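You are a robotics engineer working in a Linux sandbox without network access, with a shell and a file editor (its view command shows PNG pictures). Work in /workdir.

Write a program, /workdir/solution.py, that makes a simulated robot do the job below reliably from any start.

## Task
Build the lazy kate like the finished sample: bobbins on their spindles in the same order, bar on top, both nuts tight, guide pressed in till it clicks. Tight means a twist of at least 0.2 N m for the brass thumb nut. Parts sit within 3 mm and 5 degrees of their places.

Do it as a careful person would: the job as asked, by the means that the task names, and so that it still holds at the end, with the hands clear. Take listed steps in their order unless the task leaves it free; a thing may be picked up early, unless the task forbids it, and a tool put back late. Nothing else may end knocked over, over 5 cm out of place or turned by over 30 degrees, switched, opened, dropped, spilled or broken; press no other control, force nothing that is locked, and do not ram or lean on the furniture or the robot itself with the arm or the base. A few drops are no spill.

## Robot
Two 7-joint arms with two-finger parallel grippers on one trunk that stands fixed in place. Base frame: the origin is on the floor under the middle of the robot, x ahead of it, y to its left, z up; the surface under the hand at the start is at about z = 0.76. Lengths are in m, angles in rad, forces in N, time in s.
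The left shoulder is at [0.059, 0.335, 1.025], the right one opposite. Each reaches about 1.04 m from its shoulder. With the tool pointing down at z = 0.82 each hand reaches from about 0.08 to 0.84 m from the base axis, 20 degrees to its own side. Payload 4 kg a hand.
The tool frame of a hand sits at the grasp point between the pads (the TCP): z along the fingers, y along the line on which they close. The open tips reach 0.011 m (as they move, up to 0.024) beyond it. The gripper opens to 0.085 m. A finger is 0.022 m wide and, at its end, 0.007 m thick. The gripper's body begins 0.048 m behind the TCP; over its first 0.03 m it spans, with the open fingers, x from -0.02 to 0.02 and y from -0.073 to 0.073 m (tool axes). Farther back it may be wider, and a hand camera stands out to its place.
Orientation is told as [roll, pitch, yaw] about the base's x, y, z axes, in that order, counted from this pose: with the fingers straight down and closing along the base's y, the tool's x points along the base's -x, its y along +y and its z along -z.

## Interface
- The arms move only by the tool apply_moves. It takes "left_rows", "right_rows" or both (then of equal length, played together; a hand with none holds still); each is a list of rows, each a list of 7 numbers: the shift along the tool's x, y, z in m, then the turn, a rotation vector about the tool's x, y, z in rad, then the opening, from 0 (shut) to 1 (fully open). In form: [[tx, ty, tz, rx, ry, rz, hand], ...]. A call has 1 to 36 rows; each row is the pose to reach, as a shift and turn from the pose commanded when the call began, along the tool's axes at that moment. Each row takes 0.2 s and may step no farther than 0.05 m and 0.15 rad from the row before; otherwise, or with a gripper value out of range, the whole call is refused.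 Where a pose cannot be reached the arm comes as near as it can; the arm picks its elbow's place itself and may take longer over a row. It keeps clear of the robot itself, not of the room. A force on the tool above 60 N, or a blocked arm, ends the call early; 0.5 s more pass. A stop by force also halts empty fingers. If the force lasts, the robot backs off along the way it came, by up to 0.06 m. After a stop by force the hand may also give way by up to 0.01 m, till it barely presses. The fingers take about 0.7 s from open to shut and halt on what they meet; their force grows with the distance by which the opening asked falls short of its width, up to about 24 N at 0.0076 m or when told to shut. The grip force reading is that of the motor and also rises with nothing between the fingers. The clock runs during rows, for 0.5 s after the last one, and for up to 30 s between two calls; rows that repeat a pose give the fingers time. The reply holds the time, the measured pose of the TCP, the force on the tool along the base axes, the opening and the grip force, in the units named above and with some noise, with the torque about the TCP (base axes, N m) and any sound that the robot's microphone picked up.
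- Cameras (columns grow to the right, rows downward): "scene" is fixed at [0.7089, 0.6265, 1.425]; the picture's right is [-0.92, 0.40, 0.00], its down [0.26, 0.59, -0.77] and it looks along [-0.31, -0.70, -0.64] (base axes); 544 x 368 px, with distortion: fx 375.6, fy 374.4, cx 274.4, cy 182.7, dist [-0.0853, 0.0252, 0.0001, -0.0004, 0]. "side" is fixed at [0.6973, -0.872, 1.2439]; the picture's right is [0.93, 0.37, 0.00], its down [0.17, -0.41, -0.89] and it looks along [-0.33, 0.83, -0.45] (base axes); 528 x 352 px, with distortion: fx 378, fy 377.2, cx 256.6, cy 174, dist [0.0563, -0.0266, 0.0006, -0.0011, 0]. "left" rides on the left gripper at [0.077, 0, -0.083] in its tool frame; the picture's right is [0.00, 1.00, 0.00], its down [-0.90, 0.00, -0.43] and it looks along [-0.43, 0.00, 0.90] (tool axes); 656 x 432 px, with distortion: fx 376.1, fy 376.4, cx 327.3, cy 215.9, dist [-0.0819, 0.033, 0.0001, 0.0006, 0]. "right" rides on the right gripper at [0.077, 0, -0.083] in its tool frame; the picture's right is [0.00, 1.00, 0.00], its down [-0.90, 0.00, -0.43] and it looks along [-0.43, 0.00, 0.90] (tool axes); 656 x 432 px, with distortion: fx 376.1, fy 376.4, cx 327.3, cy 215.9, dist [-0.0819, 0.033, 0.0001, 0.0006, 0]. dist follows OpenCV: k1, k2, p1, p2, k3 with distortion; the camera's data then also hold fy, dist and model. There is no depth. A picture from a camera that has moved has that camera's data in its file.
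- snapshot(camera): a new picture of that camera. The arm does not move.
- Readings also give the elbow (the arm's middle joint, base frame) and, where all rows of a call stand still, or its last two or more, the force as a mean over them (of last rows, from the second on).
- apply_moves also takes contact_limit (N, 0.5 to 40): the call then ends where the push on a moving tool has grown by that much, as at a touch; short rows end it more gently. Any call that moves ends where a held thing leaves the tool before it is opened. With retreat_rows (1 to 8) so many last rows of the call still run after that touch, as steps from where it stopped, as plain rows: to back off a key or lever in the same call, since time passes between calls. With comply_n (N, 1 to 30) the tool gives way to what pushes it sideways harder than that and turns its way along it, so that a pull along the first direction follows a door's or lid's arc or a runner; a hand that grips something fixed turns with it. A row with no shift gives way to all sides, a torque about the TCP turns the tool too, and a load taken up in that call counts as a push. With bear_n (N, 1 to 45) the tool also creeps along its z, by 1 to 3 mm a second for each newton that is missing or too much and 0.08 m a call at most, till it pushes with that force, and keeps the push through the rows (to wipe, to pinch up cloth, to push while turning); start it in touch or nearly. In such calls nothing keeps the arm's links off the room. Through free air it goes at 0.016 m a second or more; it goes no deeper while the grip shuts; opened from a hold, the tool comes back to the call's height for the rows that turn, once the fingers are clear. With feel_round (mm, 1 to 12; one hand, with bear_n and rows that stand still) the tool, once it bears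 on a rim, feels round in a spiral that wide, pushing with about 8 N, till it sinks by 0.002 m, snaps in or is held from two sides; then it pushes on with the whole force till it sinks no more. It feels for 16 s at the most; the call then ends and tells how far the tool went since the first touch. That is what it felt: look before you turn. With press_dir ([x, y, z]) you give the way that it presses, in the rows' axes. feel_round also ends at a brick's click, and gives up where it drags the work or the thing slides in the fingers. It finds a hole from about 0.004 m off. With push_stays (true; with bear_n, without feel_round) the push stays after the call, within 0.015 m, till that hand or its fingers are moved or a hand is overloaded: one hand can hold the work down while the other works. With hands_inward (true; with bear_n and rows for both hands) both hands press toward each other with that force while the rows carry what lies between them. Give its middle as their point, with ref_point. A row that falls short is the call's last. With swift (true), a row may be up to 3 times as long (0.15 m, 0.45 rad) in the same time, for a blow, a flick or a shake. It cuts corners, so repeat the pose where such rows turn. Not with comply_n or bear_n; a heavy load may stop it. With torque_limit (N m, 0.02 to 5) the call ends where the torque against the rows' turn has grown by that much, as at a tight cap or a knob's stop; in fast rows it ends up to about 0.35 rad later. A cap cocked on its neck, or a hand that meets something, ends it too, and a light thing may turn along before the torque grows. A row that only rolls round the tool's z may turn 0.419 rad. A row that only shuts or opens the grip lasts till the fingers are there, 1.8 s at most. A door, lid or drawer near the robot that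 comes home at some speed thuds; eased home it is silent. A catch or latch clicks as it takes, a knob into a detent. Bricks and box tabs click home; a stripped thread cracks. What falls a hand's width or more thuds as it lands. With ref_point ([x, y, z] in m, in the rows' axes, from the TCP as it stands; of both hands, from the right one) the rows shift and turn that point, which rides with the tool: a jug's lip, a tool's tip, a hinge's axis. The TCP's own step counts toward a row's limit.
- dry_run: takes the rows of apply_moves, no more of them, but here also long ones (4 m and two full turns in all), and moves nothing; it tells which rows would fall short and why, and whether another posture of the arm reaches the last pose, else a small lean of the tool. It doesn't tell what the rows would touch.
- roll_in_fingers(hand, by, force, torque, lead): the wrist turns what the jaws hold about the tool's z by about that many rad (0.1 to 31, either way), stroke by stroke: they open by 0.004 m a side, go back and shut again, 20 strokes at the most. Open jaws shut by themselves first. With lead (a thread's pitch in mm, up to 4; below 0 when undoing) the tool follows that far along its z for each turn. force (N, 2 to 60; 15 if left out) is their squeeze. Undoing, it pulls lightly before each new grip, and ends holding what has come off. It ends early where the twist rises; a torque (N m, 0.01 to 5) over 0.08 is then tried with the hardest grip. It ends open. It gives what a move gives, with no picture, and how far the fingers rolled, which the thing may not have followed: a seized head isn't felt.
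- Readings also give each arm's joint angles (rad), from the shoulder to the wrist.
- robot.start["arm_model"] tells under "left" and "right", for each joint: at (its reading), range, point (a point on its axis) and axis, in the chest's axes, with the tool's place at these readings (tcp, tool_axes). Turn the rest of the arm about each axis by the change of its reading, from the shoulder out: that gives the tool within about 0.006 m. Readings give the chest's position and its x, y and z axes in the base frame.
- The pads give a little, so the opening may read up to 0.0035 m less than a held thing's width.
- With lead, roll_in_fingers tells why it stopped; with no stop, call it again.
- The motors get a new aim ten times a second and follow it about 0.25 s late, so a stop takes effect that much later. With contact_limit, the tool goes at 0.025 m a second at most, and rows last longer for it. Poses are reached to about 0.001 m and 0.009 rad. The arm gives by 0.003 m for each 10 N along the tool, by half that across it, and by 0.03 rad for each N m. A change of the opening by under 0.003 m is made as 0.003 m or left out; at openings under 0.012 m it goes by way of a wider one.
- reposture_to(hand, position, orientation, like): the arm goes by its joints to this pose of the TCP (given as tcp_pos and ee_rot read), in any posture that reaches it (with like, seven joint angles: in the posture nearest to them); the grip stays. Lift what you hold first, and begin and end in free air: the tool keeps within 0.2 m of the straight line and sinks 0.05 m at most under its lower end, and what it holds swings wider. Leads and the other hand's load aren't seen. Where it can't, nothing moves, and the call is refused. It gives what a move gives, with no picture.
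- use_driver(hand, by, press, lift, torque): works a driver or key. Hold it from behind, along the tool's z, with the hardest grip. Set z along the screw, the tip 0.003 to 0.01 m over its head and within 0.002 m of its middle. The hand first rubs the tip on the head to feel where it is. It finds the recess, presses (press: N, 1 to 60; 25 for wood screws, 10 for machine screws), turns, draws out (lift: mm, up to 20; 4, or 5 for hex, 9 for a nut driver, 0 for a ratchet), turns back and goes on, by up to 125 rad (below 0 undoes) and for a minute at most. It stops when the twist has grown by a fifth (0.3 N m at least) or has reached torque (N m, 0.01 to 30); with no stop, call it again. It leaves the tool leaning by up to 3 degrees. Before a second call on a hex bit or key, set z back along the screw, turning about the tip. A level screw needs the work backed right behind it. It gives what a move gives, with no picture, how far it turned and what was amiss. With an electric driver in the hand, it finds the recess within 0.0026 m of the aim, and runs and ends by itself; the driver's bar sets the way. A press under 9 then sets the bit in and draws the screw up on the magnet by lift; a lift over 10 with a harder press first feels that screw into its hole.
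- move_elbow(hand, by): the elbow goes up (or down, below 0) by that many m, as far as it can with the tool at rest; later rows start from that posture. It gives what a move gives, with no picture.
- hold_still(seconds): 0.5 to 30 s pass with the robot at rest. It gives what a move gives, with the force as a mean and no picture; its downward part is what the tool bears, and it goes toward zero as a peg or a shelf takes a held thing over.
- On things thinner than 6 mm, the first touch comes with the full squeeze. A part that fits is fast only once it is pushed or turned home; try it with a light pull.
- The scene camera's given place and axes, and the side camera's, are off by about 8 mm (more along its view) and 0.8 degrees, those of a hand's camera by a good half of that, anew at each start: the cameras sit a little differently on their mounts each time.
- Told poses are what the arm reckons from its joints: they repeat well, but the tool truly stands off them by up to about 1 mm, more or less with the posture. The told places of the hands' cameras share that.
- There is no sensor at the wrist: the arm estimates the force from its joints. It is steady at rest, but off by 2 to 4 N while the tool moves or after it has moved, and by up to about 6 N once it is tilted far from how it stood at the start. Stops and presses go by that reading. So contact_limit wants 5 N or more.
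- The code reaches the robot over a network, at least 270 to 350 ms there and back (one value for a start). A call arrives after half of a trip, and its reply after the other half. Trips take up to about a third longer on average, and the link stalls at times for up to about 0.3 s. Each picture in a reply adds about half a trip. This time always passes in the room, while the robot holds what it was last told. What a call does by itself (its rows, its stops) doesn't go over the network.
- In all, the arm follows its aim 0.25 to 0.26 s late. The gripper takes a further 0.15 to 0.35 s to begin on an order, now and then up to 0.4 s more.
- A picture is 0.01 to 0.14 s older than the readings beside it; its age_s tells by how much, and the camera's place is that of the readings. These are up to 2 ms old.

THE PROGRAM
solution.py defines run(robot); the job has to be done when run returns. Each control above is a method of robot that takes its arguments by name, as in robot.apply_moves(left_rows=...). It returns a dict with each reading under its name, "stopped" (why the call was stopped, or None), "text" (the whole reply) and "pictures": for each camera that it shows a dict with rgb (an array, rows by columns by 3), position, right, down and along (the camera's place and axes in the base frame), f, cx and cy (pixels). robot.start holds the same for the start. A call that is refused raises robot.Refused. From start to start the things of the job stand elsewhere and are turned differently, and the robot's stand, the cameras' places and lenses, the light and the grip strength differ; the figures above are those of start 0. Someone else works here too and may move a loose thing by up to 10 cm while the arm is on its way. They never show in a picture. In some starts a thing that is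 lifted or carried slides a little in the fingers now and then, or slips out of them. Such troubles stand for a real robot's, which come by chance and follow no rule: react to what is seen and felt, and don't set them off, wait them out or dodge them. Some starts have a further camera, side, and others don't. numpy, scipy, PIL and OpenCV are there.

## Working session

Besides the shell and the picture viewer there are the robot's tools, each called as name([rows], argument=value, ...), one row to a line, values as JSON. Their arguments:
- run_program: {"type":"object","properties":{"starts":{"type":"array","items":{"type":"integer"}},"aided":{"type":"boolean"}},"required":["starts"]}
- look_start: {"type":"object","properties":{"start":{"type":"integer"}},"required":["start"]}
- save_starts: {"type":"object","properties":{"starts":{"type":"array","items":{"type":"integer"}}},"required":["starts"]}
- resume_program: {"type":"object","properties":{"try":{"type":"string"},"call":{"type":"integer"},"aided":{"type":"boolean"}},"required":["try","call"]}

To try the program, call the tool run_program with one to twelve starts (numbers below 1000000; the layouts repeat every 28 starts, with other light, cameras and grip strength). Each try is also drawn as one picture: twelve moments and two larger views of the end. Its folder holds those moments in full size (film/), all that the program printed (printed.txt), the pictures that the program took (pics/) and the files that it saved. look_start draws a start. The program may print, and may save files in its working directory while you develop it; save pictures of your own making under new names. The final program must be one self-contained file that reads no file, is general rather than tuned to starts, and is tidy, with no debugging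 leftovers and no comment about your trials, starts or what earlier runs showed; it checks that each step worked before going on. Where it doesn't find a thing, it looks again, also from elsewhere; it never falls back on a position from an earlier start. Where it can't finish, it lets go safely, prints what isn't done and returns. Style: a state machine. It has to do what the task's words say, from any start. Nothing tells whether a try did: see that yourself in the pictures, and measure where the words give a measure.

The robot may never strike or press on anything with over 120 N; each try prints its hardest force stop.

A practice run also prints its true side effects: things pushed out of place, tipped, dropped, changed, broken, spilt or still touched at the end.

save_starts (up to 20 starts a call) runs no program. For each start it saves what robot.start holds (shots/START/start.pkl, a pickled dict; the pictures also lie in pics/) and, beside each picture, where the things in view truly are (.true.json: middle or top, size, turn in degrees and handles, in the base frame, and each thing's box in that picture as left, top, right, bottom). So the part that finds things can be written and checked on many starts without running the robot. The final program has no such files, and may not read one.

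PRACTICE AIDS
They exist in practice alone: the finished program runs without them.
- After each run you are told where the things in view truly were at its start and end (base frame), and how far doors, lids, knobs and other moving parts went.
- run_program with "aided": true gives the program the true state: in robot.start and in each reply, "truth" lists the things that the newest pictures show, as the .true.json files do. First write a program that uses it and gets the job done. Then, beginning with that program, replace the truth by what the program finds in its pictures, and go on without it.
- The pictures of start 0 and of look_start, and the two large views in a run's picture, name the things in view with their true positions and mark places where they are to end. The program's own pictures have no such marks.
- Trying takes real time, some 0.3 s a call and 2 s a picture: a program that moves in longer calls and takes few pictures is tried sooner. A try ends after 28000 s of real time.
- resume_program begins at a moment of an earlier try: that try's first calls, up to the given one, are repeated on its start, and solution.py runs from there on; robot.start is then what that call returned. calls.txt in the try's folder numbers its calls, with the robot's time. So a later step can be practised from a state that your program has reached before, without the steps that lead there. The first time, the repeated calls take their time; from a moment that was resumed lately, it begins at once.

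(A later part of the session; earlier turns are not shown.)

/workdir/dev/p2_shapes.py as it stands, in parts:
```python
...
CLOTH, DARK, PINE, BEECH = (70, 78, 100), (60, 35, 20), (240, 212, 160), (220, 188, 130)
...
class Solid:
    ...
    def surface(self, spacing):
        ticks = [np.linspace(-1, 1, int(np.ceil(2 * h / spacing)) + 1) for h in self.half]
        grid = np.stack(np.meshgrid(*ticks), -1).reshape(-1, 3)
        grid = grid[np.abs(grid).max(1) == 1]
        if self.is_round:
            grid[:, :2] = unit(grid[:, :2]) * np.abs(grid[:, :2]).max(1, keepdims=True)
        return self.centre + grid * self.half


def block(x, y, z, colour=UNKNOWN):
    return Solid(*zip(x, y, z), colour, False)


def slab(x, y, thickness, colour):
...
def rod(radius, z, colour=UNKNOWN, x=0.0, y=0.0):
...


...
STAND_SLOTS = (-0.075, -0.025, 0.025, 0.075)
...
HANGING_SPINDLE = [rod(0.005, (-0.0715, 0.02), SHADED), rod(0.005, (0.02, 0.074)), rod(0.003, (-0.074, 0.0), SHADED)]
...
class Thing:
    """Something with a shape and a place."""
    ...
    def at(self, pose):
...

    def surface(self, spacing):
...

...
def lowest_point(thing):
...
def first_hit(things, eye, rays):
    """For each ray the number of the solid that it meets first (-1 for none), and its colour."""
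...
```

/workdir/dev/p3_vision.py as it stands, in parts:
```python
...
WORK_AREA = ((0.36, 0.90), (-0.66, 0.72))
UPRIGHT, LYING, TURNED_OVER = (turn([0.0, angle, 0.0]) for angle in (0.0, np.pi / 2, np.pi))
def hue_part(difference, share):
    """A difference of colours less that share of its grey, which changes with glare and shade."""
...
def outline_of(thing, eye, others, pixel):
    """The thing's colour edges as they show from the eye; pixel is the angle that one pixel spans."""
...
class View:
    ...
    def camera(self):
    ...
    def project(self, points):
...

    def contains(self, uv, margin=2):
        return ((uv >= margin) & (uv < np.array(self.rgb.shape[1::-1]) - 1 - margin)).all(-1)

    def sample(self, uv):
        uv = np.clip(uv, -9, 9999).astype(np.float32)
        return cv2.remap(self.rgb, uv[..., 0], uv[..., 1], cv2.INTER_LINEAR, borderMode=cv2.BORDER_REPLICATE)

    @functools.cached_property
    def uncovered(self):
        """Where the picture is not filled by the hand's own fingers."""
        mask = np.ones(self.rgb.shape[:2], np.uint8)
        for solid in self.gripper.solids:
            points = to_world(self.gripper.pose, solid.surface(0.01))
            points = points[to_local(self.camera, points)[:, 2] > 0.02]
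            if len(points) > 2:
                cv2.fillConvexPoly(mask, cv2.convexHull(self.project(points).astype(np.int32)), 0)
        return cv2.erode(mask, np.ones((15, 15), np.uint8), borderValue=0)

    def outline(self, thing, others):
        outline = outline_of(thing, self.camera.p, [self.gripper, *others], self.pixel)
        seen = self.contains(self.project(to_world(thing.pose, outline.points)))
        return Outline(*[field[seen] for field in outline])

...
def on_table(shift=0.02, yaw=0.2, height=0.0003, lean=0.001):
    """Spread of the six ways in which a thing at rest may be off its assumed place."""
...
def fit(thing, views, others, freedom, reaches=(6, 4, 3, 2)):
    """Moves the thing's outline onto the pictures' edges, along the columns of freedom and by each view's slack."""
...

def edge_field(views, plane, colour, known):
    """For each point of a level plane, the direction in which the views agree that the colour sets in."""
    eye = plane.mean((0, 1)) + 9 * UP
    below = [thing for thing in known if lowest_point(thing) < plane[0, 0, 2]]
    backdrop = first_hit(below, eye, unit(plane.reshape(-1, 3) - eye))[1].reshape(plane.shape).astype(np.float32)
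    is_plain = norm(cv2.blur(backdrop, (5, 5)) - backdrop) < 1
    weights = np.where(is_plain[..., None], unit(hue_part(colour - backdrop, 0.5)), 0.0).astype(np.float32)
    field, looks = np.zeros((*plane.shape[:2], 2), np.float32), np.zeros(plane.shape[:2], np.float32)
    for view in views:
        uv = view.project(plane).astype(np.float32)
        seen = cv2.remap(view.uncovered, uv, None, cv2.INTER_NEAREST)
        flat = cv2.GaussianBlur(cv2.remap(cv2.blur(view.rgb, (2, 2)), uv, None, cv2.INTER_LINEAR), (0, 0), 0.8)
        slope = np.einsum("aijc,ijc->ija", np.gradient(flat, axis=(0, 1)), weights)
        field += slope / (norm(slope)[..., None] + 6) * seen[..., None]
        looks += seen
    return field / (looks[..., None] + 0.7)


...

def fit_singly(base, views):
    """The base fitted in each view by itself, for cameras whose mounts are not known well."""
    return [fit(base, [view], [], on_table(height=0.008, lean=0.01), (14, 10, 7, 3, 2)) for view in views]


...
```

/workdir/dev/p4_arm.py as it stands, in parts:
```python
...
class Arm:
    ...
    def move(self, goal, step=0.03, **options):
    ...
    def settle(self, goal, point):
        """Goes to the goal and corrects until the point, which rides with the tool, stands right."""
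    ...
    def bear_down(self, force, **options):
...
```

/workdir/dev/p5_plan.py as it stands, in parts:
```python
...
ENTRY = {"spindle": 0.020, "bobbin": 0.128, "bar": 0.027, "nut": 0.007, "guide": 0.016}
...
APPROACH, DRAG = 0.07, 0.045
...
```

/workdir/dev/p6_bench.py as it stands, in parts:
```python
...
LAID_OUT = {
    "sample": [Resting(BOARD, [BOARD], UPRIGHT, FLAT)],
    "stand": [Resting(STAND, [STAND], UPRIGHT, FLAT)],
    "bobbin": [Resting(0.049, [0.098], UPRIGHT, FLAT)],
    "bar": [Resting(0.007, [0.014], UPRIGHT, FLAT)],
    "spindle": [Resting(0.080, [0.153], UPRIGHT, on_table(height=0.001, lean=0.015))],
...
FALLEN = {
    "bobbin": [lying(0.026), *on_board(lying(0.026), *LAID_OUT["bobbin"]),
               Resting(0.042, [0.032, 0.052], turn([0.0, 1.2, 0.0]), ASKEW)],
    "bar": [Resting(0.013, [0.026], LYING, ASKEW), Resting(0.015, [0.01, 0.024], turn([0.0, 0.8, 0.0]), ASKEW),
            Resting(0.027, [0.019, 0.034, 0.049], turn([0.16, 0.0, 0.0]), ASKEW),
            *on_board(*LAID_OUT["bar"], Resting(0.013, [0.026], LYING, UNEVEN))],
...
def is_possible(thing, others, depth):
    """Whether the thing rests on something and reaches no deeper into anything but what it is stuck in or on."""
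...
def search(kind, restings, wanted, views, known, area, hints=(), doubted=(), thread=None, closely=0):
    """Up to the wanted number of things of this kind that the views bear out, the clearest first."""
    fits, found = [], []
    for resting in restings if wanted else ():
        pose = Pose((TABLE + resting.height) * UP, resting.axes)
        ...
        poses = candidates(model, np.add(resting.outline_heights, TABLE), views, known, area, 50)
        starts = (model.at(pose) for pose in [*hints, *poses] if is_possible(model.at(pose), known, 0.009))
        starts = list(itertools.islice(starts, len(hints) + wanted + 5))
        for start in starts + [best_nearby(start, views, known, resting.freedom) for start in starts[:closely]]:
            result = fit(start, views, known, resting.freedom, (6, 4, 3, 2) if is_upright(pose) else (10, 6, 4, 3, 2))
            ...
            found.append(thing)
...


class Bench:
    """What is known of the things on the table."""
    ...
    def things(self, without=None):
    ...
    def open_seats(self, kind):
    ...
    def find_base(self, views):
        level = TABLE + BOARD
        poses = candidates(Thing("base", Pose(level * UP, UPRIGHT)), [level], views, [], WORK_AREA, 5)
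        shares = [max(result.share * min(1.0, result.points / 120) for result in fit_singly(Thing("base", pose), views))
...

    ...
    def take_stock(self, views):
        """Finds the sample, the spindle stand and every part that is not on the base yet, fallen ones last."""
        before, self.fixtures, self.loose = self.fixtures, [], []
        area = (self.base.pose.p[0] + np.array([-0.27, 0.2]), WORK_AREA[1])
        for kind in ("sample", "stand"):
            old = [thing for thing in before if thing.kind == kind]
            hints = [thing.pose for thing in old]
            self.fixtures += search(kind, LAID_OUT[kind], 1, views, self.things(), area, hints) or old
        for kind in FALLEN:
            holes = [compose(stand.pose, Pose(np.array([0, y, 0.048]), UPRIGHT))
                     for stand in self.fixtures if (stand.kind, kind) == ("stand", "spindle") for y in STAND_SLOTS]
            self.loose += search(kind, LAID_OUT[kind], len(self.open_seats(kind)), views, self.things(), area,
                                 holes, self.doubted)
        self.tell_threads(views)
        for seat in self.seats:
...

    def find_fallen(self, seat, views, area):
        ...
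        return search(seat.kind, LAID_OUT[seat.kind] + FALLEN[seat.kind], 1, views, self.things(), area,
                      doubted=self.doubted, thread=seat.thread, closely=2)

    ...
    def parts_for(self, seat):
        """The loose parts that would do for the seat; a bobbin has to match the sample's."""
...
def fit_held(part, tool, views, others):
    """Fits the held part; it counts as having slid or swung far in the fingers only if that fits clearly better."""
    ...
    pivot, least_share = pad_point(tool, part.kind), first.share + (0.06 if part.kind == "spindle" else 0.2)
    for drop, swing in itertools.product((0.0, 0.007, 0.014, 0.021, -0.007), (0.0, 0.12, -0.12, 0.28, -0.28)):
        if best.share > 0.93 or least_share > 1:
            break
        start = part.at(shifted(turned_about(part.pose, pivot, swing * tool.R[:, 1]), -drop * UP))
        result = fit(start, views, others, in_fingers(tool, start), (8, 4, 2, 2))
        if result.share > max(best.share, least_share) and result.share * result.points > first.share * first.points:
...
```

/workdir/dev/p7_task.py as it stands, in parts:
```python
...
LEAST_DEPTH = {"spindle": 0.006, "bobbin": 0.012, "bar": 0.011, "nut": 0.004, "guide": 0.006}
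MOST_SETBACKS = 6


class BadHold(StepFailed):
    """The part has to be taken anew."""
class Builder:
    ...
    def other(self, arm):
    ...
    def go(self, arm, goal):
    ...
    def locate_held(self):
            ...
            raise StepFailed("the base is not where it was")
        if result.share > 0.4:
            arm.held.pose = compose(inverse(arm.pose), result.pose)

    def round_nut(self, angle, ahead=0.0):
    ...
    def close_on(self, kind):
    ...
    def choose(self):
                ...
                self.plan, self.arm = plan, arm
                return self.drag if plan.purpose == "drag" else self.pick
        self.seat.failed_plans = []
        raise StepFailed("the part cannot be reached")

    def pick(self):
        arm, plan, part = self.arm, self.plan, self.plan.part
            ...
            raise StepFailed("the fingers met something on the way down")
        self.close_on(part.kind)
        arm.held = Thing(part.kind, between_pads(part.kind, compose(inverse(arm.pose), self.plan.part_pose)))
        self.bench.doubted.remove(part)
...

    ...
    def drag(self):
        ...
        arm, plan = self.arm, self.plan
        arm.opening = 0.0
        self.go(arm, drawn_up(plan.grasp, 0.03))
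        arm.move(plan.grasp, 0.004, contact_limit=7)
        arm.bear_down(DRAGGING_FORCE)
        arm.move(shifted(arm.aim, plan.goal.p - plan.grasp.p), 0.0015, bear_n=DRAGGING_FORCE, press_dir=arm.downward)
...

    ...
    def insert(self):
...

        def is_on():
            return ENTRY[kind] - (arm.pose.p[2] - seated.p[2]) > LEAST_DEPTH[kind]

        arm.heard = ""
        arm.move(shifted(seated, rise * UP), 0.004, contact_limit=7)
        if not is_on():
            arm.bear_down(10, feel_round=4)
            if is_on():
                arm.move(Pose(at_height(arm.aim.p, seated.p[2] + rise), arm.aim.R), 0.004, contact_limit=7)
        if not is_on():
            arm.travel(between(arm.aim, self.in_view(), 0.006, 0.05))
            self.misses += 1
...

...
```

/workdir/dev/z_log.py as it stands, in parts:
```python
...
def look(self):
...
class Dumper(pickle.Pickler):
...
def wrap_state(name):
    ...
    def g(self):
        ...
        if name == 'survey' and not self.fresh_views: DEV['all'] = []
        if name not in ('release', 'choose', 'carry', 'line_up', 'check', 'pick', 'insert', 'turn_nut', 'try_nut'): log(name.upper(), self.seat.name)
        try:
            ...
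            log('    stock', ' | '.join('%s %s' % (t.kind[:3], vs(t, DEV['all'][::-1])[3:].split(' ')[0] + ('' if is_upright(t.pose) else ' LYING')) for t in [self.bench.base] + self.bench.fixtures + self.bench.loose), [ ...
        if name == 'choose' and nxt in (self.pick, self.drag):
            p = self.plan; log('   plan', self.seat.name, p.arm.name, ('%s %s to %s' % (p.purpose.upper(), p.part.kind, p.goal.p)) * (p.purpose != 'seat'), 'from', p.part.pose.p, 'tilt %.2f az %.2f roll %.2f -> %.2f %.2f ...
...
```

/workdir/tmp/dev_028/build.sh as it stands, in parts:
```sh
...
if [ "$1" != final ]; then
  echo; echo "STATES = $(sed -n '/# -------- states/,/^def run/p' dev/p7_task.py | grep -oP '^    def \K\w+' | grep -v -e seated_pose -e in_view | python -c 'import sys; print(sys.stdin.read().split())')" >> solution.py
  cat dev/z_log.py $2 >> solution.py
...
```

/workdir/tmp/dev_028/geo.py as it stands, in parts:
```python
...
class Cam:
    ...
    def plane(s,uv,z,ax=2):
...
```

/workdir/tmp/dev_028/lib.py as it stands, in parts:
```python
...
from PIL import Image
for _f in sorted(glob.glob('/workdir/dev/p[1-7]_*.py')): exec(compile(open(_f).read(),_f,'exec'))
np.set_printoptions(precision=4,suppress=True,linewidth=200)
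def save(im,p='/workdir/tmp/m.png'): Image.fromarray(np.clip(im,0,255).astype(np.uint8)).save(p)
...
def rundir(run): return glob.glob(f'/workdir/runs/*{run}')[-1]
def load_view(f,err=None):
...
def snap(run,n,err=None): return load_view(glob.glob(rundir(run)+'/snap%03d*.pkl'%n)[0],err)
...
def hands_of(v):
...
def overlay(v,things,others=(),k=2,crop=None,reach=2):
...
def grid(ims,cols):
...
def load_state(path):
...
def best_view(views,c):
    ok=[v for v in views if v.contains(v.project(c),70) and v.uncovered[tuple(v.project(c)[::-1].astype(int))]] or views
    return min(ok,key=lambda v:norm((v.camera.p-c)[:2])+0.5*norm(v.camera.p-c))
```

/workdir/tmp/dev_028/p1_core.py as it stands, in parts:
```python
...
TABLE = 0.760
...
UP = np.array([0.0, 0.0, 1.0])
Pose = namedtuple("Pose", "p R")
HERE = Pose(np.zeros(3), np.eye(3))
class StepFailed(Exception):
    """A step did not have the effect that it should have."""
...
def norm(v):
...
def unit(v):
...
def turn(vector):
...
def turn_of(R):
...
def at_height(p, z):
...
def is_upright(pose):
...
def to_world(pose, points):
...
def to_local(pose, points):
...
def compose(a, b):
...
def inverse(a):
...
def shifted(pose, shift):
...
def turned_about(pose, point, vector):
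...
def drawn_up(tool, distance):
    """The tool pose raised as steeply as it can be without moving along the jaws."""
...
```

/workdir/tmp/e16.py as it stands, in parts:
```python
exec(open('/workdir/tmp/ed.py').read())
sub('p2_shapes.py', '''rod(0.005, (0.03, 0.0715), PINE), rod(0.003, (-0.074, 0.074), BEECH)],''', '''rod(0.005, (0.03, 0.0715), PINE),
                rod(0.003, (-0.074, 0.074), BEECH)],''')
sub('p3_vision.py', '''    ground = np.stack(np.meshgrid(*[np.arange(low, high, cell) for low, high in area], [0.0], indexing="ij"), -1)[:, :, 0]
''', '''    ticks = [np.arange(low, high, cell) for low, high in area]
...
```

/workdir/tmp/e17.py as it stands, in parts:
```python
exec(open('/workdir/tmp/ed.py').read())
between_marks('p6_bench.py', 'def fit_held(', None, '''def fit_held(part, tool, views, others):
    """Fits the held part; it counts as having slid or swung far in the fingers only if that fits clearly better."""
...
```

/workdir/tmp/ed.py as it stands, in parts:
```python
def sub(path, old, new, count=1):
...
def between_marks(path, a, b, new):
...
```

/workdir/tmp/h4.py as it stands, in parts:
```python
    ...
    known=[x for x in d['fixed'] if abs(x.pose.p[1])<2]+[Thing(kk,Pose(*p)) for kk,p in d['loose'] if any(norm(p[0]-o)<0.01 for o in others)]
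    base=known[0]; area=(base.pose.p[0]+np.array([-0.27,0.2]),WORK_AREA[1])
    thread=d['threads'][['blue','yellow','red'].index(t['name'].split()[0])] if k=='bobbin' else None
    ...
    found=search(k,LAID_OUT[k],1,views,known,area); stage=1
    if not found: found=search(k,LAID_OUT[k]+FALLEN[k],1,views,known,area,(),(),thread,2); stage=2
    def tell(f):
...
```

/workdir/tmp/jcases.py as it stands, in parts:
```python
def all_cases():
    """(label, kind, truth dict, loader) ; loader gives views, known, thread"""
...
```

```bash
cd /workdir; cat tmp/ed.py; cp -r dev tmp/dev_037; cat > tmp/e18.py <<'E'
exec(open('/workdir/tmp/ed.py').read())
between_marks('p3_vision.py','    @functools.cached_property\n    def uncovered','    def outline(self, thing, others):','''    def uncovered(self, things, level, margin):
        """Where the picture is not filled, to within a margin, by what these things have above that level."""
        mask = np.ones(self.rgb.shape[:2], np.uint8)
        for points in (to_world(thing.pose, solid.hull) for thing in things for solid in thing.solids):
            points = points[(points[:, 2] > level) & (to_local(self.camera, points)[:, 2] > 0.02)]
            if len(points) > 2:
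                cv2.fillConvexPoly(mask, cv2.convexHull(self.project(points).astype(np.int32)), 0)
        return cv2.erode(mask, np.ones((2 * margin + 1,) * 2, np.uint8), borderValue=0)

''')
between_marks('p3_vision.py','def edge_field(','def fit_singly(','''def as_pairs(numbers):
    return np.stack([numbers.real, numbers.imag], -1).astype(np.float32)


def edge_fields(views, plane, colour, known):
    """The edges that the views agree on in a level plane: where this colour sets in, and (at twice the angle) any."""
    level, eye = plane[0, 0, 2], plane.mean((0, 1)) + 9 * UP
    below = [thing for thing in known if lowest_point(thing) < level]
    backdrop = first_hit(below, eye, unit(plane.reshape(-1, 3) - eye))[1].reshape(plane.shape).astype(np.float32)
    is_plain = norm(cv2.blur(backdrop, (5, 5)) - backdrop) < 1
    weights = np.where(is_plain[..., None], unit(hue_part(colour - backdrop, 0.5)), 0.0).astype(np.float32)
    fields, looks = np.zeros((2, *plane.shape[:2]), np.complex64), np.zeros(plane.shape[:2], np.float32)
    for view in views:
        uv = view.project(plane).astype(np.float32)
        clear = view.uncovered([view.gripper], level, 7) & view.uncovered(known, level, 2)
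        seen = cv2.remap(clear, uv, None, cv2.INTER_NEAREST)
        flat = cv2.GaussianBlur(cv2.remap(cv2.blur(view.rgb, (2, 2)), uv, None, cv2.INTER_LINEAR), (0, 0), 0.8)
        slope = np.gradient(flat, axis=0) + 1j * np.gradient(flat, axis=1)
        onset, change = (slope * weights).sum(-1), (hue_part(slope, 0.5) ** 2).sum(-1)
        fields += seen * np.array([onset / (np.abs(onset) + 6), change / (np.abs(change) + 20)])
        looks += seen
    return as_pairs(fields / (looks + 2))


def candidates(thing, levels, views, known, area, count):
    """Likely places of a thing that rests like this one, from its outline in the planes of those levels."""
    def best_places(power):
        best, best_yaw = np.zeros(ground.shape[:2]), np.zeros(ground.shape[:2])
        for yaw in [0.0] if is_round else np.arange(-span, span, min(2.2 / half, 0.2)):
            patterns = np.zeros((len(levels) + 1, 2 * half + 1, 2 * half + 1, 2), np.float32)
            np.add.at(patterns, (layer, *np.round(turn(yaw * UP)[:2] @ points.T / cell).astype(int) + half),
                      as_pairs((inward * np.exp(1j * yaw)) ** power / sum(layer >= 0)))
            score = sum(cv2.matchTemplate(pair[power - 1], pattern, cv2.TM_CCORR)
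                        for pair, pattern in zip(fields, patterns))
            best_yaw[score > best] = yaw
            best = np.maximum(best, score)
        peaks = np.argwhere((best == cv2.dilate(best, np.ones((9, 9), np.uint8))) & (best > 0.1))
        return [Pose(at_height(ground[peak], thing.pose.p[2]), turn(best_yaw[peak] * UP) @ thing.pose.R)
                for peak in sorted(map(tuple, peaks), key=lambda peak: -best[peak])[:count]]

    cell = 0.0035 if thing.radius > 0.09 else 0.002
    ticks = [np.arange(low, high, cell) for low, high in area]
    ground = np.stack(np.meshgrid(*ticks, [0.0], indexing="ij"), -1)[:, :, 0]
    colour, half = thing.solids[0].colour, int(thing.radius / cell) + 2
    fields = [np.pad(edge_fields(views, ground + level * UP, colour, known), [(0,), (half,), (half,), (0,)])
              for level in levels]

    floor = PINE if lowest_point(thing) > TABLE + 0.02 else CLOTH
    outline = outline_of(thing, thing.pose.p + 3 * UP, [Thing("floor", HERE, [rod(1.0, (0.0, 0.1), floor)])], 0.0003)
    points = outline.points @ thing.pose.R.T
    inward = -outline.outward @ [1, 1j, 0] * np.sign(outline.contrast @ hue_part(colour - floor, 0.5))
    gaps = np.abs(thing.pose.p[2] + points[:, 2:] - levels)
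    layer = np.where(gaps.min(1) < 0.011, gaps.argmin(1), -1)
    is_round = thing.solids[0].is_round and thing.pose.R[2, 2] ** 2 > 0.5
    span = np.pi if thing.kind in ("base", "sample", "guide", "nut") or len(levels) > 1 else np.pi / 2
    return unlike(filter(None, itertools.chain(*itertools.zip_longest(best_places(1), best_places(2)))))


def unlike(poses):
    """The poses less those that repeat an earlier one."""
    kept = []
    for pose in poses:
        if all(norm(pose.p - other.p) > 0.004 or norm(turn_of(pose.R @ other.R.T)) > 0.25 for other in kept):
            kept.append(pose)
    return kept


''')
sub('p2_shapes.py','''        return self.centre + grid * self.half

''','''        return self.centre + grid * self.half

    @functools.cached_property
    def hull(self):
        return self.surface(0.008)

''')
sub('p6_bench.py','''        starts = (model.at(pose) for pose in [*hints, *poses] if is_possible(model.at(pose), known, 0.009))
        starts = list(itertools.islice(starts, len(hints) + wanted + 5))
''','''        alike = [hint for hint in hints if abs(hint.p[2] - pose.p[2]) + 0.01 * abs(hint.R[2, 2] - pose.R[2, 2]) < 0.005]
        starts = (model.at(pose) for pose in alike + poses if is_possible(model.at(pose), known, 0.009))
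        starts = list(itertools.islice(starts, len(alike) + wanted + 8))
''')
sub('p6_bench.py','''        before, self.fixtures, self.loose = self.fixtures, [], []
        area = (self.base.pose.p[0] + np.array([-0.27, 0.2]), WORK_AREA[1])
        for kind in ("sample", "stand"):
            old = [thing for thing in before if thing.kind == kind]
            hints = [thing.pose for thing in old]
            self.fixtures += search(kind, LAID_OUT[kind], 1, views, self.things(), area, hints) or old
        for kind in FALLEN:
            holes = [compose(stand.pose, Pose(np.array([0, y, 0.048]), UPRIGHT))
                     for stand in self.fixtures if (stand.kind, kind) == ("stand", "spindle") for y in STAND_SLOTS]
            self.loose += search(kind, LAID_OUT[kind], len(self.open_seats(kind)), views, self.things(), area,
                                 holes, self.doubted)
''','''        before, self.fixtures, self.loose = self.fixtures + self.loose, [], []
        area = (self.edge + np.array([-0.01, 0.435]), WORK_AREA[1])
        for kind in ("sample", "stand"):
            old = [thing for thing in before if thing.kind == kind]
            hints = [thing.pose for thing in old]
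            self.fixtures += search(kind, LAID_OUT[kind], 1, views, self.things(), area, hints) or old
        for kind in FALLEN:
            hints = [thing.pose for thing in before if thing.kind == kind]
            hints += [compose(stand.pose, Pose(np.array([0, y, 0.048]), UPRIGHT))
                      for stand in self.fixtures if (stand.kind, kind) == ("stand", "spindle") for y in STAND_SLOTS]
            self.loose += search(kind, LAID_OUT[kind], len(self.open_seats(kind)), views, self.things(), area,
                                 hints, self.doubted)
''')
sub('p6_bench.py','thread=seat.thread, closely=2)','thread=seat.thread, closely=3)')
sub('p6_bench.py','[level], views, [], WORK_AREA, 5)','[level], views, [], WORK_AREA, 4)')
sub('p6_bench.py','''    for drop, swing in itertools.product((0.0, 0.007, 0.014, 0.021, -0.007), (0.0, 0.12, -0.12, 0.28, -0.28)):
        if best.share > 0.93 or least_share > 1:
            break
        start = part.at(shifted(turned_about(part.pose, pivot, swing * tool.R[:, 1]), -drop * UP))
''','''    swings = (0.0, 0.12, -0.12, 0.28, -0.28) + (0.44, -0.44, 0.6, -0.6, 0.76, -0.76) * bool(first.share < 0.4)
    for drop, swing in itertools.product((0.0, 0.007, 0.014, 0.021, -0.007), swings):
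        if best.share > 0.93 or least_share > 1:
            break
        start = part.at(turned_about(shifted(part.pose, -drop * UP), pivot, swing * tool.R[:, 1]))
''')
sub('p7_task.py','''        if result.share > 0.4:
            arm.held.pose = compose(inverse(arm.pose), result.pose)
''','''        if result.share < 0.45:
            raise BadHold("the part is not in the fingers as it was taken")
        arm.held.pose = compose(inverse(arm.pose), result.pose)
''')
sub('p7_task.py','''                return self.drag if plan.purpose == "drag" else self.pick
''','''                return self.approach
''')
between_marks('p7_task.py','    def pick(self):','        self.close_on(part.kind)','''    def approach(self):
        """Goes above the part and corrects the plan by what the hand sees from there."""
        arm, plan, part = self.arm, self.plan, self.plan.part
        arm.opening = plan.opening
        self.go(arm, drawn_up(plan.grasp, APPROACH))
        is_round = part.kind != "bar" and is_upright(part.pose)
        freedom = on_table(0.003, 0.001 if is_round else 0.03, 0.0005, 0.003)
        result = fit(part, [arm.look()], self.bench.things(part), freedom, (10, 5, 3, 2))
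        if result.share < (0.5 if is_upright(part.pose) else 0.35):
            self.bench.doubted.append(part)
            raise StepFailed("the part is not where it was")
        change = compose(result.pose, inverse(part.pose))
        grasp, part.pose = compose(change, plan.grasp), result.pose
        goal = compose(change, plan.goal) if plan.purpose == "drag" else plan.goal
        self.plan = plan._replace(grasp=grasp, part_pose=compose(change, plan.part_pose), goal=goal)
        arm.settle(drawn_up(grasp, APPROACH), grasp.p)
        return self.drag if plan.purpose == "drag" else self.pick

    def pick(self):
        arm, plan, part = self.arm, self.plan, self.plan.part
        if arm.move(plan.grasp, 0.01, contact_limit=8) and norm(arm.pose.p - plan.grasp.p) > 0.003:
            self.seat.bumps += 1
            raise StepFailed("the fingers met something on the way down")
        self.bench.doubted.append(part)
''')
sub('p7_task.py','compose(inverse(arm.pose), self.plan.part_pose)))','compose(inverse(arm.pose), plan.part_pose)))')
sub('p7_task.py','''        arm.opening = 0.0
        self.go(arm, drawn_up(plan.grasp, 0.03))
        arm.move(plan.grasp, 0.004, contact_limit=7)
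''','''        arm.move(plan.grasp, 0.004, contact_limit=7)
''')
sub('p7_task.py','''        def is_on():
            return ENTRY[kind] - (arm.pose.p[2] - seated.p[2]) > LEAST_DEPTH[kind]

        arm.heard = ""
''','''        def is_on():
            return ENTRY[kind] - (arm.pose.p[2] - seated.p[2]) > least_depth

        arm.heard, least_depth = "", LEAST_DEPTH[kind]
''')
sub('p7_task.py','''            arm.bear_down(10, feel_round=4)
            if is_on():
                arm.move(Pose(at_height(arm.aim.p, seated.p[2] + rise), arm.aim.R), 0.004, contact_limit=7)
''','''            arm.bear_down(10, feel_round=4)
            if is_on():
                arm.move(Pose(at_height(arm.aim.p, seated.p[2] + rise), arm.aim.R), 0.004, contact_limit=7)
            least_depth += SPINDLE_GIVE * (kind == "spindle")
''')
sub('p7_task.py','MOST_SETBACKS = 6\n','SPINDLE_GIVE = 0.005\nMOST_SETBACKS = 6\n')
E
python tmp/e18.py; sed -i "s/if name == 'choose' and nxt in (self.pick, self.drag):/if name == 'choose' and nxt == self.approach:/; s/'check', 'pick', 'insert', 'turn_nut'/'check', 'approach', 'pick', 'insert', 'turn_nut'/" dev/z_log.py; sed -i 's/v.uncovered\[/v.uncovered([v.gripper],0,7)[/' dev/lib.py; awk 'length>120' dev/p*.py; dev/build.sh dev; grep -n "pick\b" tmp/chaos.py; cat tmp/chaos.py
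```

```text
def sub(path, old, new, count=1):
    path = '/workdir/dev/' + path
    s = open(path).read()
    assert old in s, (path, old[:70])
    open(path, 'w').write(s.replace(old, new, count))
def between_marks(path, a, b, new):
    path = '/workdir/dev/' + path
    s = open(path).read(); i = s.index(a); j = s.index(b, i) if b else len(s)
    open(path, 'w').write(s[:i] + new + s[j:])

2037 solution.py
69:    if DEV['state'] == 'pick' and getattr(thing, 'told', False) and r.share < 0.5: return r._replace(pose=thing.pose, share=0.5)

import random
CH = dict(done=set(), rng=None, f=open('chaos.txt', 'w'))
MOST_SETBACKS = 5
def clog(*a):
    print('[%d]' % DEV['calls'], *a, file=CH['f']); CH['f'].flush(); log('  CHAOS', *a)

_carry = Builder.carry
def carry(self):
    arm = self.arm
    if CH['rng'] is None: CH['rng'] = random.Random(int(1e6 * abs(self.bench.base.pose.p[1])) + SEED)
    if self.seat.name not in CH['done']:
        CH['done'].add(self.seat.name)
        if CH['rng'].random() < SHARE:
            DEV['state'] = 'carry'; self.seat.tried = True
            self.park(self.other(arm))
            route = plan_carry(arm, self.in_view(), self.bench.things(), self.bench.edge)
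            if route and arm.can_follow(route):
                k = min(len(route) - 1, int(len(route) * CH['rng'].uniform(0.1, 1.1)))
                if k > 20: arm.play(route[:k - 10]); route = route[k - 10:]; k = 10
                route = (route + [route[-1]] * 4)[:k + 5]
                rows = arm.rows(route); kind = arm.held.kind
                for r in rows[max(0, k - 2):]: r[6] = min(1.0, (GRIP_WIDTH[kind] + 0.016) / FULL_OPENING)
                part = arm.held.at(compose(route[k], arm.held.pose))
                arm.reading = self.robot.apply_moves(**{arm.name + '_rows': rows}); arm.held = None; arm.opening = rows[-1][6] * FULL_OPENING
                clog('DROP', self.seat.name, 'at', (part.pose.p - self.bench.base.pose.p).round(3)[:2], 'h %.3f' % (lowest_point(part) - TABLE))
                self.seat.setbacks -= 1
                raise StepFailed('chaos drop')
    return _carry(self)
carry.__name__ = 'carry'; Builder.carry = carry

def true_pose(kind, t, views, others):
    c, tilt, yaw = np.array(t['centre']), np.radians(t['tilt']), np.radians(t['yaw'])
    ways = [turn((yaw + a) * UP) @ turn(np.eye(3)[ax] * tilt) for a in (0, np.pi / 2, np.pi, -np.pi / 2) for ax in ((0, 1) if kind == 'bar' else (0,))]
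    rs = [_fit(Thing(kind, Pose(c, R)), views, others, on_table(0.001, 0.1, 0.001, 0.02), (5, 3, 2)) for R in ways]
    best = max(range(len(rs)), key=lambda i: rs[i].share + (0.05 if i % 2 == 0 and kind != 'bar' else 0))
    return Pose(c, rs[best].pose.R), rs[best].share

_take_stock = Bench.take_stock
def take_stock(self, views):
    _take_stock(self, views)
    T = []
    for t in DEV.get('all', [])[::-1]:
        kind = next((k for k in GRIP_WIDTH if NAMES[k] in t['name']), None)
        if kind and not any(o['name'] == t['name'] and norm(np.subtract(o['centre'], t['centre'])) < 0.006 for _, o in T): T.append((kind, t))
    if not T: return
    T = [(k, t) for k, t in T if not any(s.filled and s.kind == k and norm(self.pose_of(s).p - t['centre']) < 0.01 for s in self.seats)]
    CH['n'] = CH.get('n', 0) + 1
    pickle.dump(dict(snaps=[v.n for v in views], truth=T, loose=[(t.kind, tuple(t.pose)) for t in self.loose], fixed=[(t.kind, tuple(t.pose)) for t in self.things() if t not in self.loose],
                     threads=[s.thread for s in self.seats[3:6]], filled=[s.filled for s in self.seats]), open('stock%02d.pkl' % CH['n'], 'wb'))
    def same(part, k, t): return part.kind == k and norm(part.pose.p - t['centre']) < 0.005 and (abs(np.degrees(np.arccos(np.clip(part.pose.R[2, 2], -1, 1))) - t['tilt']) < 15 or k not in ('nut', 'guide'))
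    def tell(t): return '%s %s z%.3f tilt %d' % (t['name'], (np.array(t['centre']) - self.base.pose.p).round(3)[:2], t['centre'][2] - TABLE, t['tilt'])
    for part in list(self.loose):
        if not any(same(part, k, t) for k, t in T):
            clog('  FALSE', part.kind, (part.pose.p - self.base.pose.p).round(3))
    for k, t in T:
        if not any(same(part, k, t) for part in self.loose):
            share = 0
            clog('  MISS', CH['n'], tell(t), 'share %.2f' % share)
            if False:
                part = Thing(k, pose); part.thread = thread_colour(pose, views, self.things()) if k == 'bobbin' else None
                part.told = True; self.loose.append(part)
        elif k == DEV['b'].seat.kind and t['tilt'] > 10: clog('  found', CH['n'], tell(t))
Bench.take_stock = take_stock

_fit2 = fit
def fit(thing, views, others, freedom, reaches=(5, 3, 2)):
    r = _fit2(thing, views, others, freedom, reaches)
    if DEV['state'] == 'pick' and getattr(thing, 'told', False) and r.share < 0.5: return r._replace(pose=thing.pose, share=0.5)
    return r

_finish = Builder.finish
def finish(self):
    left = [s for s in self.bench.seats if not (s.filled and s.fast)]
    if left:
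        clog('GIVEN UP', self.seat.name, self.trouble)
        gone = [self.seat] + [s for s in left if s.kind == 'bobbin' and self.seat.kind == 'spindle' and s.home[1] == self.seat.home[1]] + [s for s in left if s.kind == 'nut' and self.seat.kind == 'bar']
        for s in gone: s.filled = s.fast = True; s.tried = False; s.home = s.home + [0.0, 5.0, 0.0]
        self.sweeps += 1
        return self.survey
    return _finish(self)
finish.__name__ = 'finish'; Builder.finish = finish

_reach_nut = Builder.reach_nut
def reach_nut(self):
    if SKIP_NUTS:
        self.seat.fast = True
        return self.choose
    return _reach_nut(self)
reach_nut.__name__ = 'reach_nut'; Builder.reach_nut = reach_nut
SEED, SHARE, SKIP_NUTS = 1, 0.7, True
```

```bash
cd /workdir; cat > tmp/j2.py <<'E'
exec(open('/workdir/dev/lib.py').read())
# first surveys again, against what the runs found
for d in sorted(glob.glob('runs/028_*')+glob.glob('runs/03[67]_*'))[int(sys.argv[1])::2]:
    run=os.path.basename(d); f=sorted(glob.glob(d+'/state*_choose.pkl'))[0]; b=load_state(f); err={a.name:a.mount_error for a in b.arms}
    names=sorted(glob.glob(d+'/snap*.pkl')); first=[n for n in names if 'find_base' in n][:2]
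    last=next(i for i,n in enumerate(names) if 'pick' in n); views=[load_view(n,err) for n in names[2:last]][-16:]
    old=b.bench; t0=time.process_time()
    new=Bench(); new.find_base([load_view(n) for n in first]); e0=norm(new.base.pose.p-old.base.pose.p)
    new.base=old.base; new.take_stock(views); msg=[]
    for t in old.fixtures+old.loose:
        e=min([norm(t.pose.p-x.pose.p) for x in new.fixtures+new.loose if x.kind==t.kind],default=9)
        if e>0.0015: msg.append('%s %.4f'%(t.kind,e))
    print(run,'base %.3f'%e0,len(old.loose),len(new.loose),[len(new.parts_for(s)) for s in new.seats[3:6]],msg,'%.0fs'%(time.process_time()-t0),flush=True)
E
export OMP_NUM_THREADS=1; for i in 0 1; do timeout 3000 python tmp/j2.py $i > tmp/j2_$i.txt 2>&1 & done; wait; cat tmp/j2_?.txt | sort
```

```text
Still running in the background as job /tmp/bash_jobs.1000/33fea4f422f2 (pid 11538).
```

```bash
cd /workdir; cat tmp/j2_?.txt | sort; export OMP_NUM_THREADS=1; sed -i 's/np.array(\[-0.27,0.2\])/np.array([-0.245,0.2])/; s/thread,2); stage=2/thread,3); stage=2/' tmp/h4.py; (for i in 0 1; do timeout 3000 python tmp/h4.py $i > tmp/h4n_$i.txt 2>&1 & done; wait; cat tmp/h4n_?.txt | grep -v ' ok ' | sort; cat tmp/h4n_?.txt | wc -l)
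```

```text
028_start280 base 0.002 10 10 [1, 1, 1] [] 27s
028_start281 base 0.008 10 10 [1, 1, 1] [] 25s
028_start282 base 0.001 10 10 [1, 1, 1] [] 26s
028_start283 base 0.006 10 10 [1, 1, 1] [] 24s
028_start284 base 0.002 10 10 [1, 1, 1] [] 26s
028_start285 base 0.003 10 10 [1, 1, 1] [] 26s
028_start286 base 0.003 10 10 [1, 1, 1] [] 25s
028_start287 base 0.002 10 10 [1, 1, 1] [] 25s
028_start288 base 0.005 10 10 [1, 1, 1] [] 28s
028_start289 base 0.001 10 10 [1, 1, 1] [] 28s
028_start290 base 0.007 10 10 [1, 1, 1] [] 29s
028_start307 base 0.002 10 10 [1, 1, 1] ['bobbin 0.0017'] 31s
036_start347 base 0.005 10 10 [1, 1, 1] [] 38s
036_start348 base 0.004 10 10 [1, 1, 1] [] 39s
036_start349 base 0.001 10 10 [1, 1, 1] [] 41s
036_start350 base 0.004 10 10 [1, 1, 1] [] 39s
036_start351 base 0.002 10 10 [1, 1, 1] [] 42s
036_start352 base 0.004 10 10 [1, 1, 1] [] 40s
036_start353 base 0.002 10 10 [1, 1, 1] [] 43s
036_start354 base 0.004 10 10 [1, 1, 1] [] 43s
036_start355 base 0.003 10 10 [1, 1, 1] [] 41s
036_start356 base 0.005 10 10 [1, 1, 1] [] 42s
036_start357 base 0.005 10 10 [1, 1, 1] [] 33s
036_start358 base 0.001 10 10 [1, 1, 1] [] 34s
037_start359 base 0.004 10 10 [1, 1, 1] [] 41s
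037_start360 base 0.004 10 10 [1, 1, 1] ['guide 0.0144'] 37s
037_start361 base 0.005 10 10 [1, 1, 1] [] 31s
037_start362 base 0.002 10 10 [1, 1, 1] [] 38s
037_start363 base 0.004 10 10 [1, 1, 1] [] 27s
037_start364 base 0.006 10 10 [1, 1, 1] [] 28s
037_start365 base 0.003 10 10 [1, 1, 1] [] 27s
037_start366 base 0.006 10 10 [1, 1, 1] [] 31s
037_start367 base 0.002 10 10 [1, 1, 1] [] 23s
037_start368 base 0.003 10 10 [1, 1, 1] [] 24s
037_start369 base 0.005 10 10 [1, 1, 1] [] 22s
037_start370 base 0.003 10 10 [1, 1, 1] [] 22s
Still running in the background as job /tmp/bash_jobs.1000/0201280eb2c0 (pid 11712).
```

```bash
cd /workdir; cat tmp/h4n_?.txt | grep -v ' ok ' | sort; cat tmp/h4n_?.txt | wc -l
```

```text
196/18 nut t39 z0.011: stage 1 WRONG (-0.6,3.7,-3.1) 0 6s
196/3 spi t90 z0.005: stage 2 WRONG (-14.2,-21.3,1.5) 90 26s
198/3 spi t90 z0.034: stage 2 WRONG (31.6,-129.4,-0.8) 90 29s
200/10 bob t13 z0.082: stage 2 WRONG (-9.8,-0.1,-2.0) 0 32s
200/11 bob t3 z0.087: stage 2 WRONG (4.7,0.7,-5.4) 0 29s
204/13 bob t90 z0.026: stage 2 WRONG (0.1,-171.3,14.0) 70 49s
204/3 gui t90 z0.009: stage 2 WRONG (193.1,311.1,15.6) 61 63s
221/4 spi t90 z0.034: stage 2 WRONG (111.3,-91.1,-10.8) 70 39s
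62
```

```bash
cd /workdir; cat tmp/h4n_?.txt | grep -v ' ok ' | sort; cat tmp/h4n_?.txt | wc -l; pgrep -fa h4.py; ls tmp/h4* ; tail -n 2 tmp/h4n_?.txt
```

```text
196/18 nut t39 z0.011: stage 1 WRONG (-0.6,3.7,-3.1) 0 6s
196/3 spi t90 z0.005: stage 2 WRONG (-14.2,-21.3,1.5) 90 26s
198/3 spi t90 z0.034: stage 2 WRONG (31.6,-129.4,-0.8) 90 29s
200/10 bob t13 z0.082: stage 2 WRONG (-9.8,-0.1,-2.0) 0 32s
200/11 bob t3 z0.087: stage 2 WRONG (4.7,0.7,-5.4) 0 29s
204/13 bob t90 z0.026: stage 2 WRONG (0.1,-171.3,14.0) 70 49s
204/3 gui t90 z0.009: stage 2 WRONG (193.1,311.1,15.6) 61 63s
221/4 spi t90 z0.034: stage 2 WRONG (111.3,-91.1,-10.8) 70 39s
309/4 spi t90 z0.005: stage 1 WRONG (-0.2,219.3,75.9) 2 2s
319/13 gui t124 z0.022: stage 1 WRONG (-0.0,-0.3,-5.3) 124 8s
322/9 spi t90 z0.005: stage 2 WRONG (-2.1,-1.1,6.4) 86 29s
324/2 spi t90 z0.005: stage 2 WRONG (8.5,-29.1,4.4) 89 31s
121
11718 timeout 3000 python tmp/h4.py 0
11719 timeout 3000 python tmp/h4.py 1
tmp/h4.py
tmp/h4n_0.txt
tmp/h4n_1.txt
==> tmp/h4n_0.txt <==
322/2 spi t90 z0.005: stage 2 ok (1.8,-1.7,-0.6) 88 31s
322/4 spi t90 z0.005: stage 2 ok (1.0,-1.2,0.4) 88 31s

==> tmp/h4n_1.txt <==
324/4 spi t90 z0.005: stage 2 ok (-0.8,-0.2,-0.2) 91 31s
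324/12 bob t90 z0.026: stage 2 ok (-0.4,-0.4,-0.1) 90 39s
```

```bash
cd /workdir; cat > tmp/i5.py <<'E'
exec(open('/workdir/dev/lib.py').read())
d=rundir('037_start360'); b=load_state(d+'/state0064_choose.pkl'); err={a.name:a.mount_error for a in b.arms}
views=[snap('037_start360',n,err) for n in range(2,18)]
print([t.pose.p for t in b.bench.loose if t.kind=='guide'])
b.bench.loose=[]; b.bench.take_stock(views); print([t.pose.p for t in b.bench.loose if t.kind=='guide'])
b=load_state(d+'/state0498_choose.pkl'); print([t.pose.p for t in b.bench.loose if t.kind=='guide'])
E
python tmp/i5.py
```

```text
[array([0.7563, 0.1535, 0.7982])]
[array([0.7616, 0.1598, 0.7863])]
[array([0.4818, 0.2378, 0.7826])]
```

```bash
cd /workdir; cat tmp/h4n_?.txt | grep -v ' ok ' | sort | tail -n 6; cat tmp/h4n_?.txt | wc -l; cat > tmp/i6.py <<'E'
exec(open('/workdir/dev/lib.py').read())
for run,k,state,firsts in (('037_start368','nut','0511',(84,96,108)),('037_start360','guide','0677',(91,104,117))):
    for first in firsts:
        b=load_state(rundir(run)+'/state%s_choose.pkl'%state); b.bench.loose=[]; b.bench.doubted=[]; t0=time.process_time()
        b.bench.take_stock([snap(run,n) for n in range(first,first+12)])
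        print(run,first,[(t.kind,t.pose.p.round(3).tolist(),t.pose.R[2,2].round(2)) for t in b.bench.loose],'%.0fs'%(time.process_time()-t0),flush=True)
run='037_start362'; V=[snap(run,n) for n in (65,66,67)]; g,h=hands_of(V[0])['left']; part=Thing('spindle',h.pose,HANGING_SPINDLE)
for vs in (V[:2],V):
    r=fit_held(part,g.pose,vs,V[0].things+[g]); print(r.share,r.witnesses,r.points,turn_of(r.pose.R@part.pose.R.T)@g.pose.R)
save(grid([overlay(v,[part.at(r.pose)],[g],1) for v in V],2))
E
python tmp/i6.py
```

```text
319/13 gui t124 z0.022: stage 1 WRONG (-0.0,-0.3,-5.3) 124 8s
322/9 spi t90 z0.005: stage 2 WRONG (-2.1,-1.1,6.4) 86 29s
324/2 spi t90 z0.005: stage 2 WRONG (8.5,-29.1,4.4) 89 31s
326/2 spi t90 z0.005: stage 2 WRONG (1.4,-15.8,6.8) 89 24s
327/4 spi t90 z0.005: stage 1 WRONG (-295.7,-627.3,74.9) 1 1s
329/18 gui t90 z0.039: stage 2 WRONG (2.6,-15.5,-1.1) 92 44s
151
037_start368 84 [('guide', [0.707, 0.21, 0.769], np.float64(-0.03)), ('nut', [0.564, -0.135, 0.797], np.float64(1.0))] 50s
037_start368 96 [('guide', [0.708, 0.211, 0.768], np.float64(-0.08)), ('nut', [0.564, -0.135, 0.797], np.float64(1.0))] 63s
037_start368 108 [('guide', [0.708, 0.211, 0.768], np.float64(-0.02)), ('nut', [0.564, -0.135, 0.798], np.float64(1.0))] 62s
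037_start360 91 [('guide', [0.761, 0.159, 0.787], np.float64(1.0))] 18s
037_start360 104 [('guide', [0.761, 0.159, 0.788], np.float64(1.0))] 19s
037_start360 117 [('guide', [0.762, 0.159, 0.787], np.float64(1.0))] 18s
0.9339622641509434 2 106 [ 0.002  -0.5878 -0.0005]
0.9625 3 160 [ 0.003  -0.5882 -0.0009]
```

```bash
cd /workdir; sed 's#/workdir/dev/p\[1-7\]#/workdir/tmp/dev_037/p[1-7]#' tmp/dev_037/lib.py > tmp/lib_old.py; sed 's#/workdir/dev/lib.py#/workdir/tmp/lib_old.py#; s/thread,3); stage=2/thread,2); stage=2/' tmp/h4.py > tmp/h4old.py; export OMP_NUM_THREADS=1; for i in 0 1; do python tmp/h4old.py $i 196/3 324/2 326/2 322/9 329/18 204/3 & done; wait
cat > tmp/i7.py <<'E'
exec(open('/workdir/dev/lib.py').read()); exec(open('/workdir/tmp/jcases.py').read())
ims=[]
for label,k,t,load in all_cases():
    if label in sys.argv[1:]:
        views,known,thread=load(); c=np.array(t['centre']); area=(known[0].pose.p[0]+np.array([-0.245,0.2]),WORK_AREA[1])
        f=search(k,LAID_OUT[k]+FALLEN[k],1,views,known,area,(),(),thread,3)
        vs=sorted([v for v in views if v.contains(v.project(c),50)],key=lambda v:norm(v.camera.p-c))[:4]
        ims+=[overlay(v,f,known,1.5,(c,(300,300))) for v in vs]+[np.zeros((300,300,3),np.uint8)]*(4-len(vs))
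save(grid(ims,4))
E
python tmp/i7.py 324/2 326/2 322/9 329/18
```

```text
196/3 spi t90 z0.005: stage 2 ok (-0.3,-0.6,-1.2) 89 19s
204/3 gui t90 z0.009: stage 2 WRONG (37.1,133.5,51.7) 7 39s
204/3 spi t79 z0.019: stage 2 ok (-0.6,-0.5,-0.4) 77 21s
324/2 spi t90 z0.005: stage 2 WRONG (8.5,-29.1,4.3) 89 21s
322/9 spi t90 z0.005: stage 2 WRONG (-2.1,-1.1,6.4) 86 24s
326/2 spi t90 z0.005: stage 2 WRONG (1.4,-15.8,6.8) 89 22s
329/18 gui t90 z0.039: stage 2 WRONG (2.6,-15.5,-1.1) 92 36s
```

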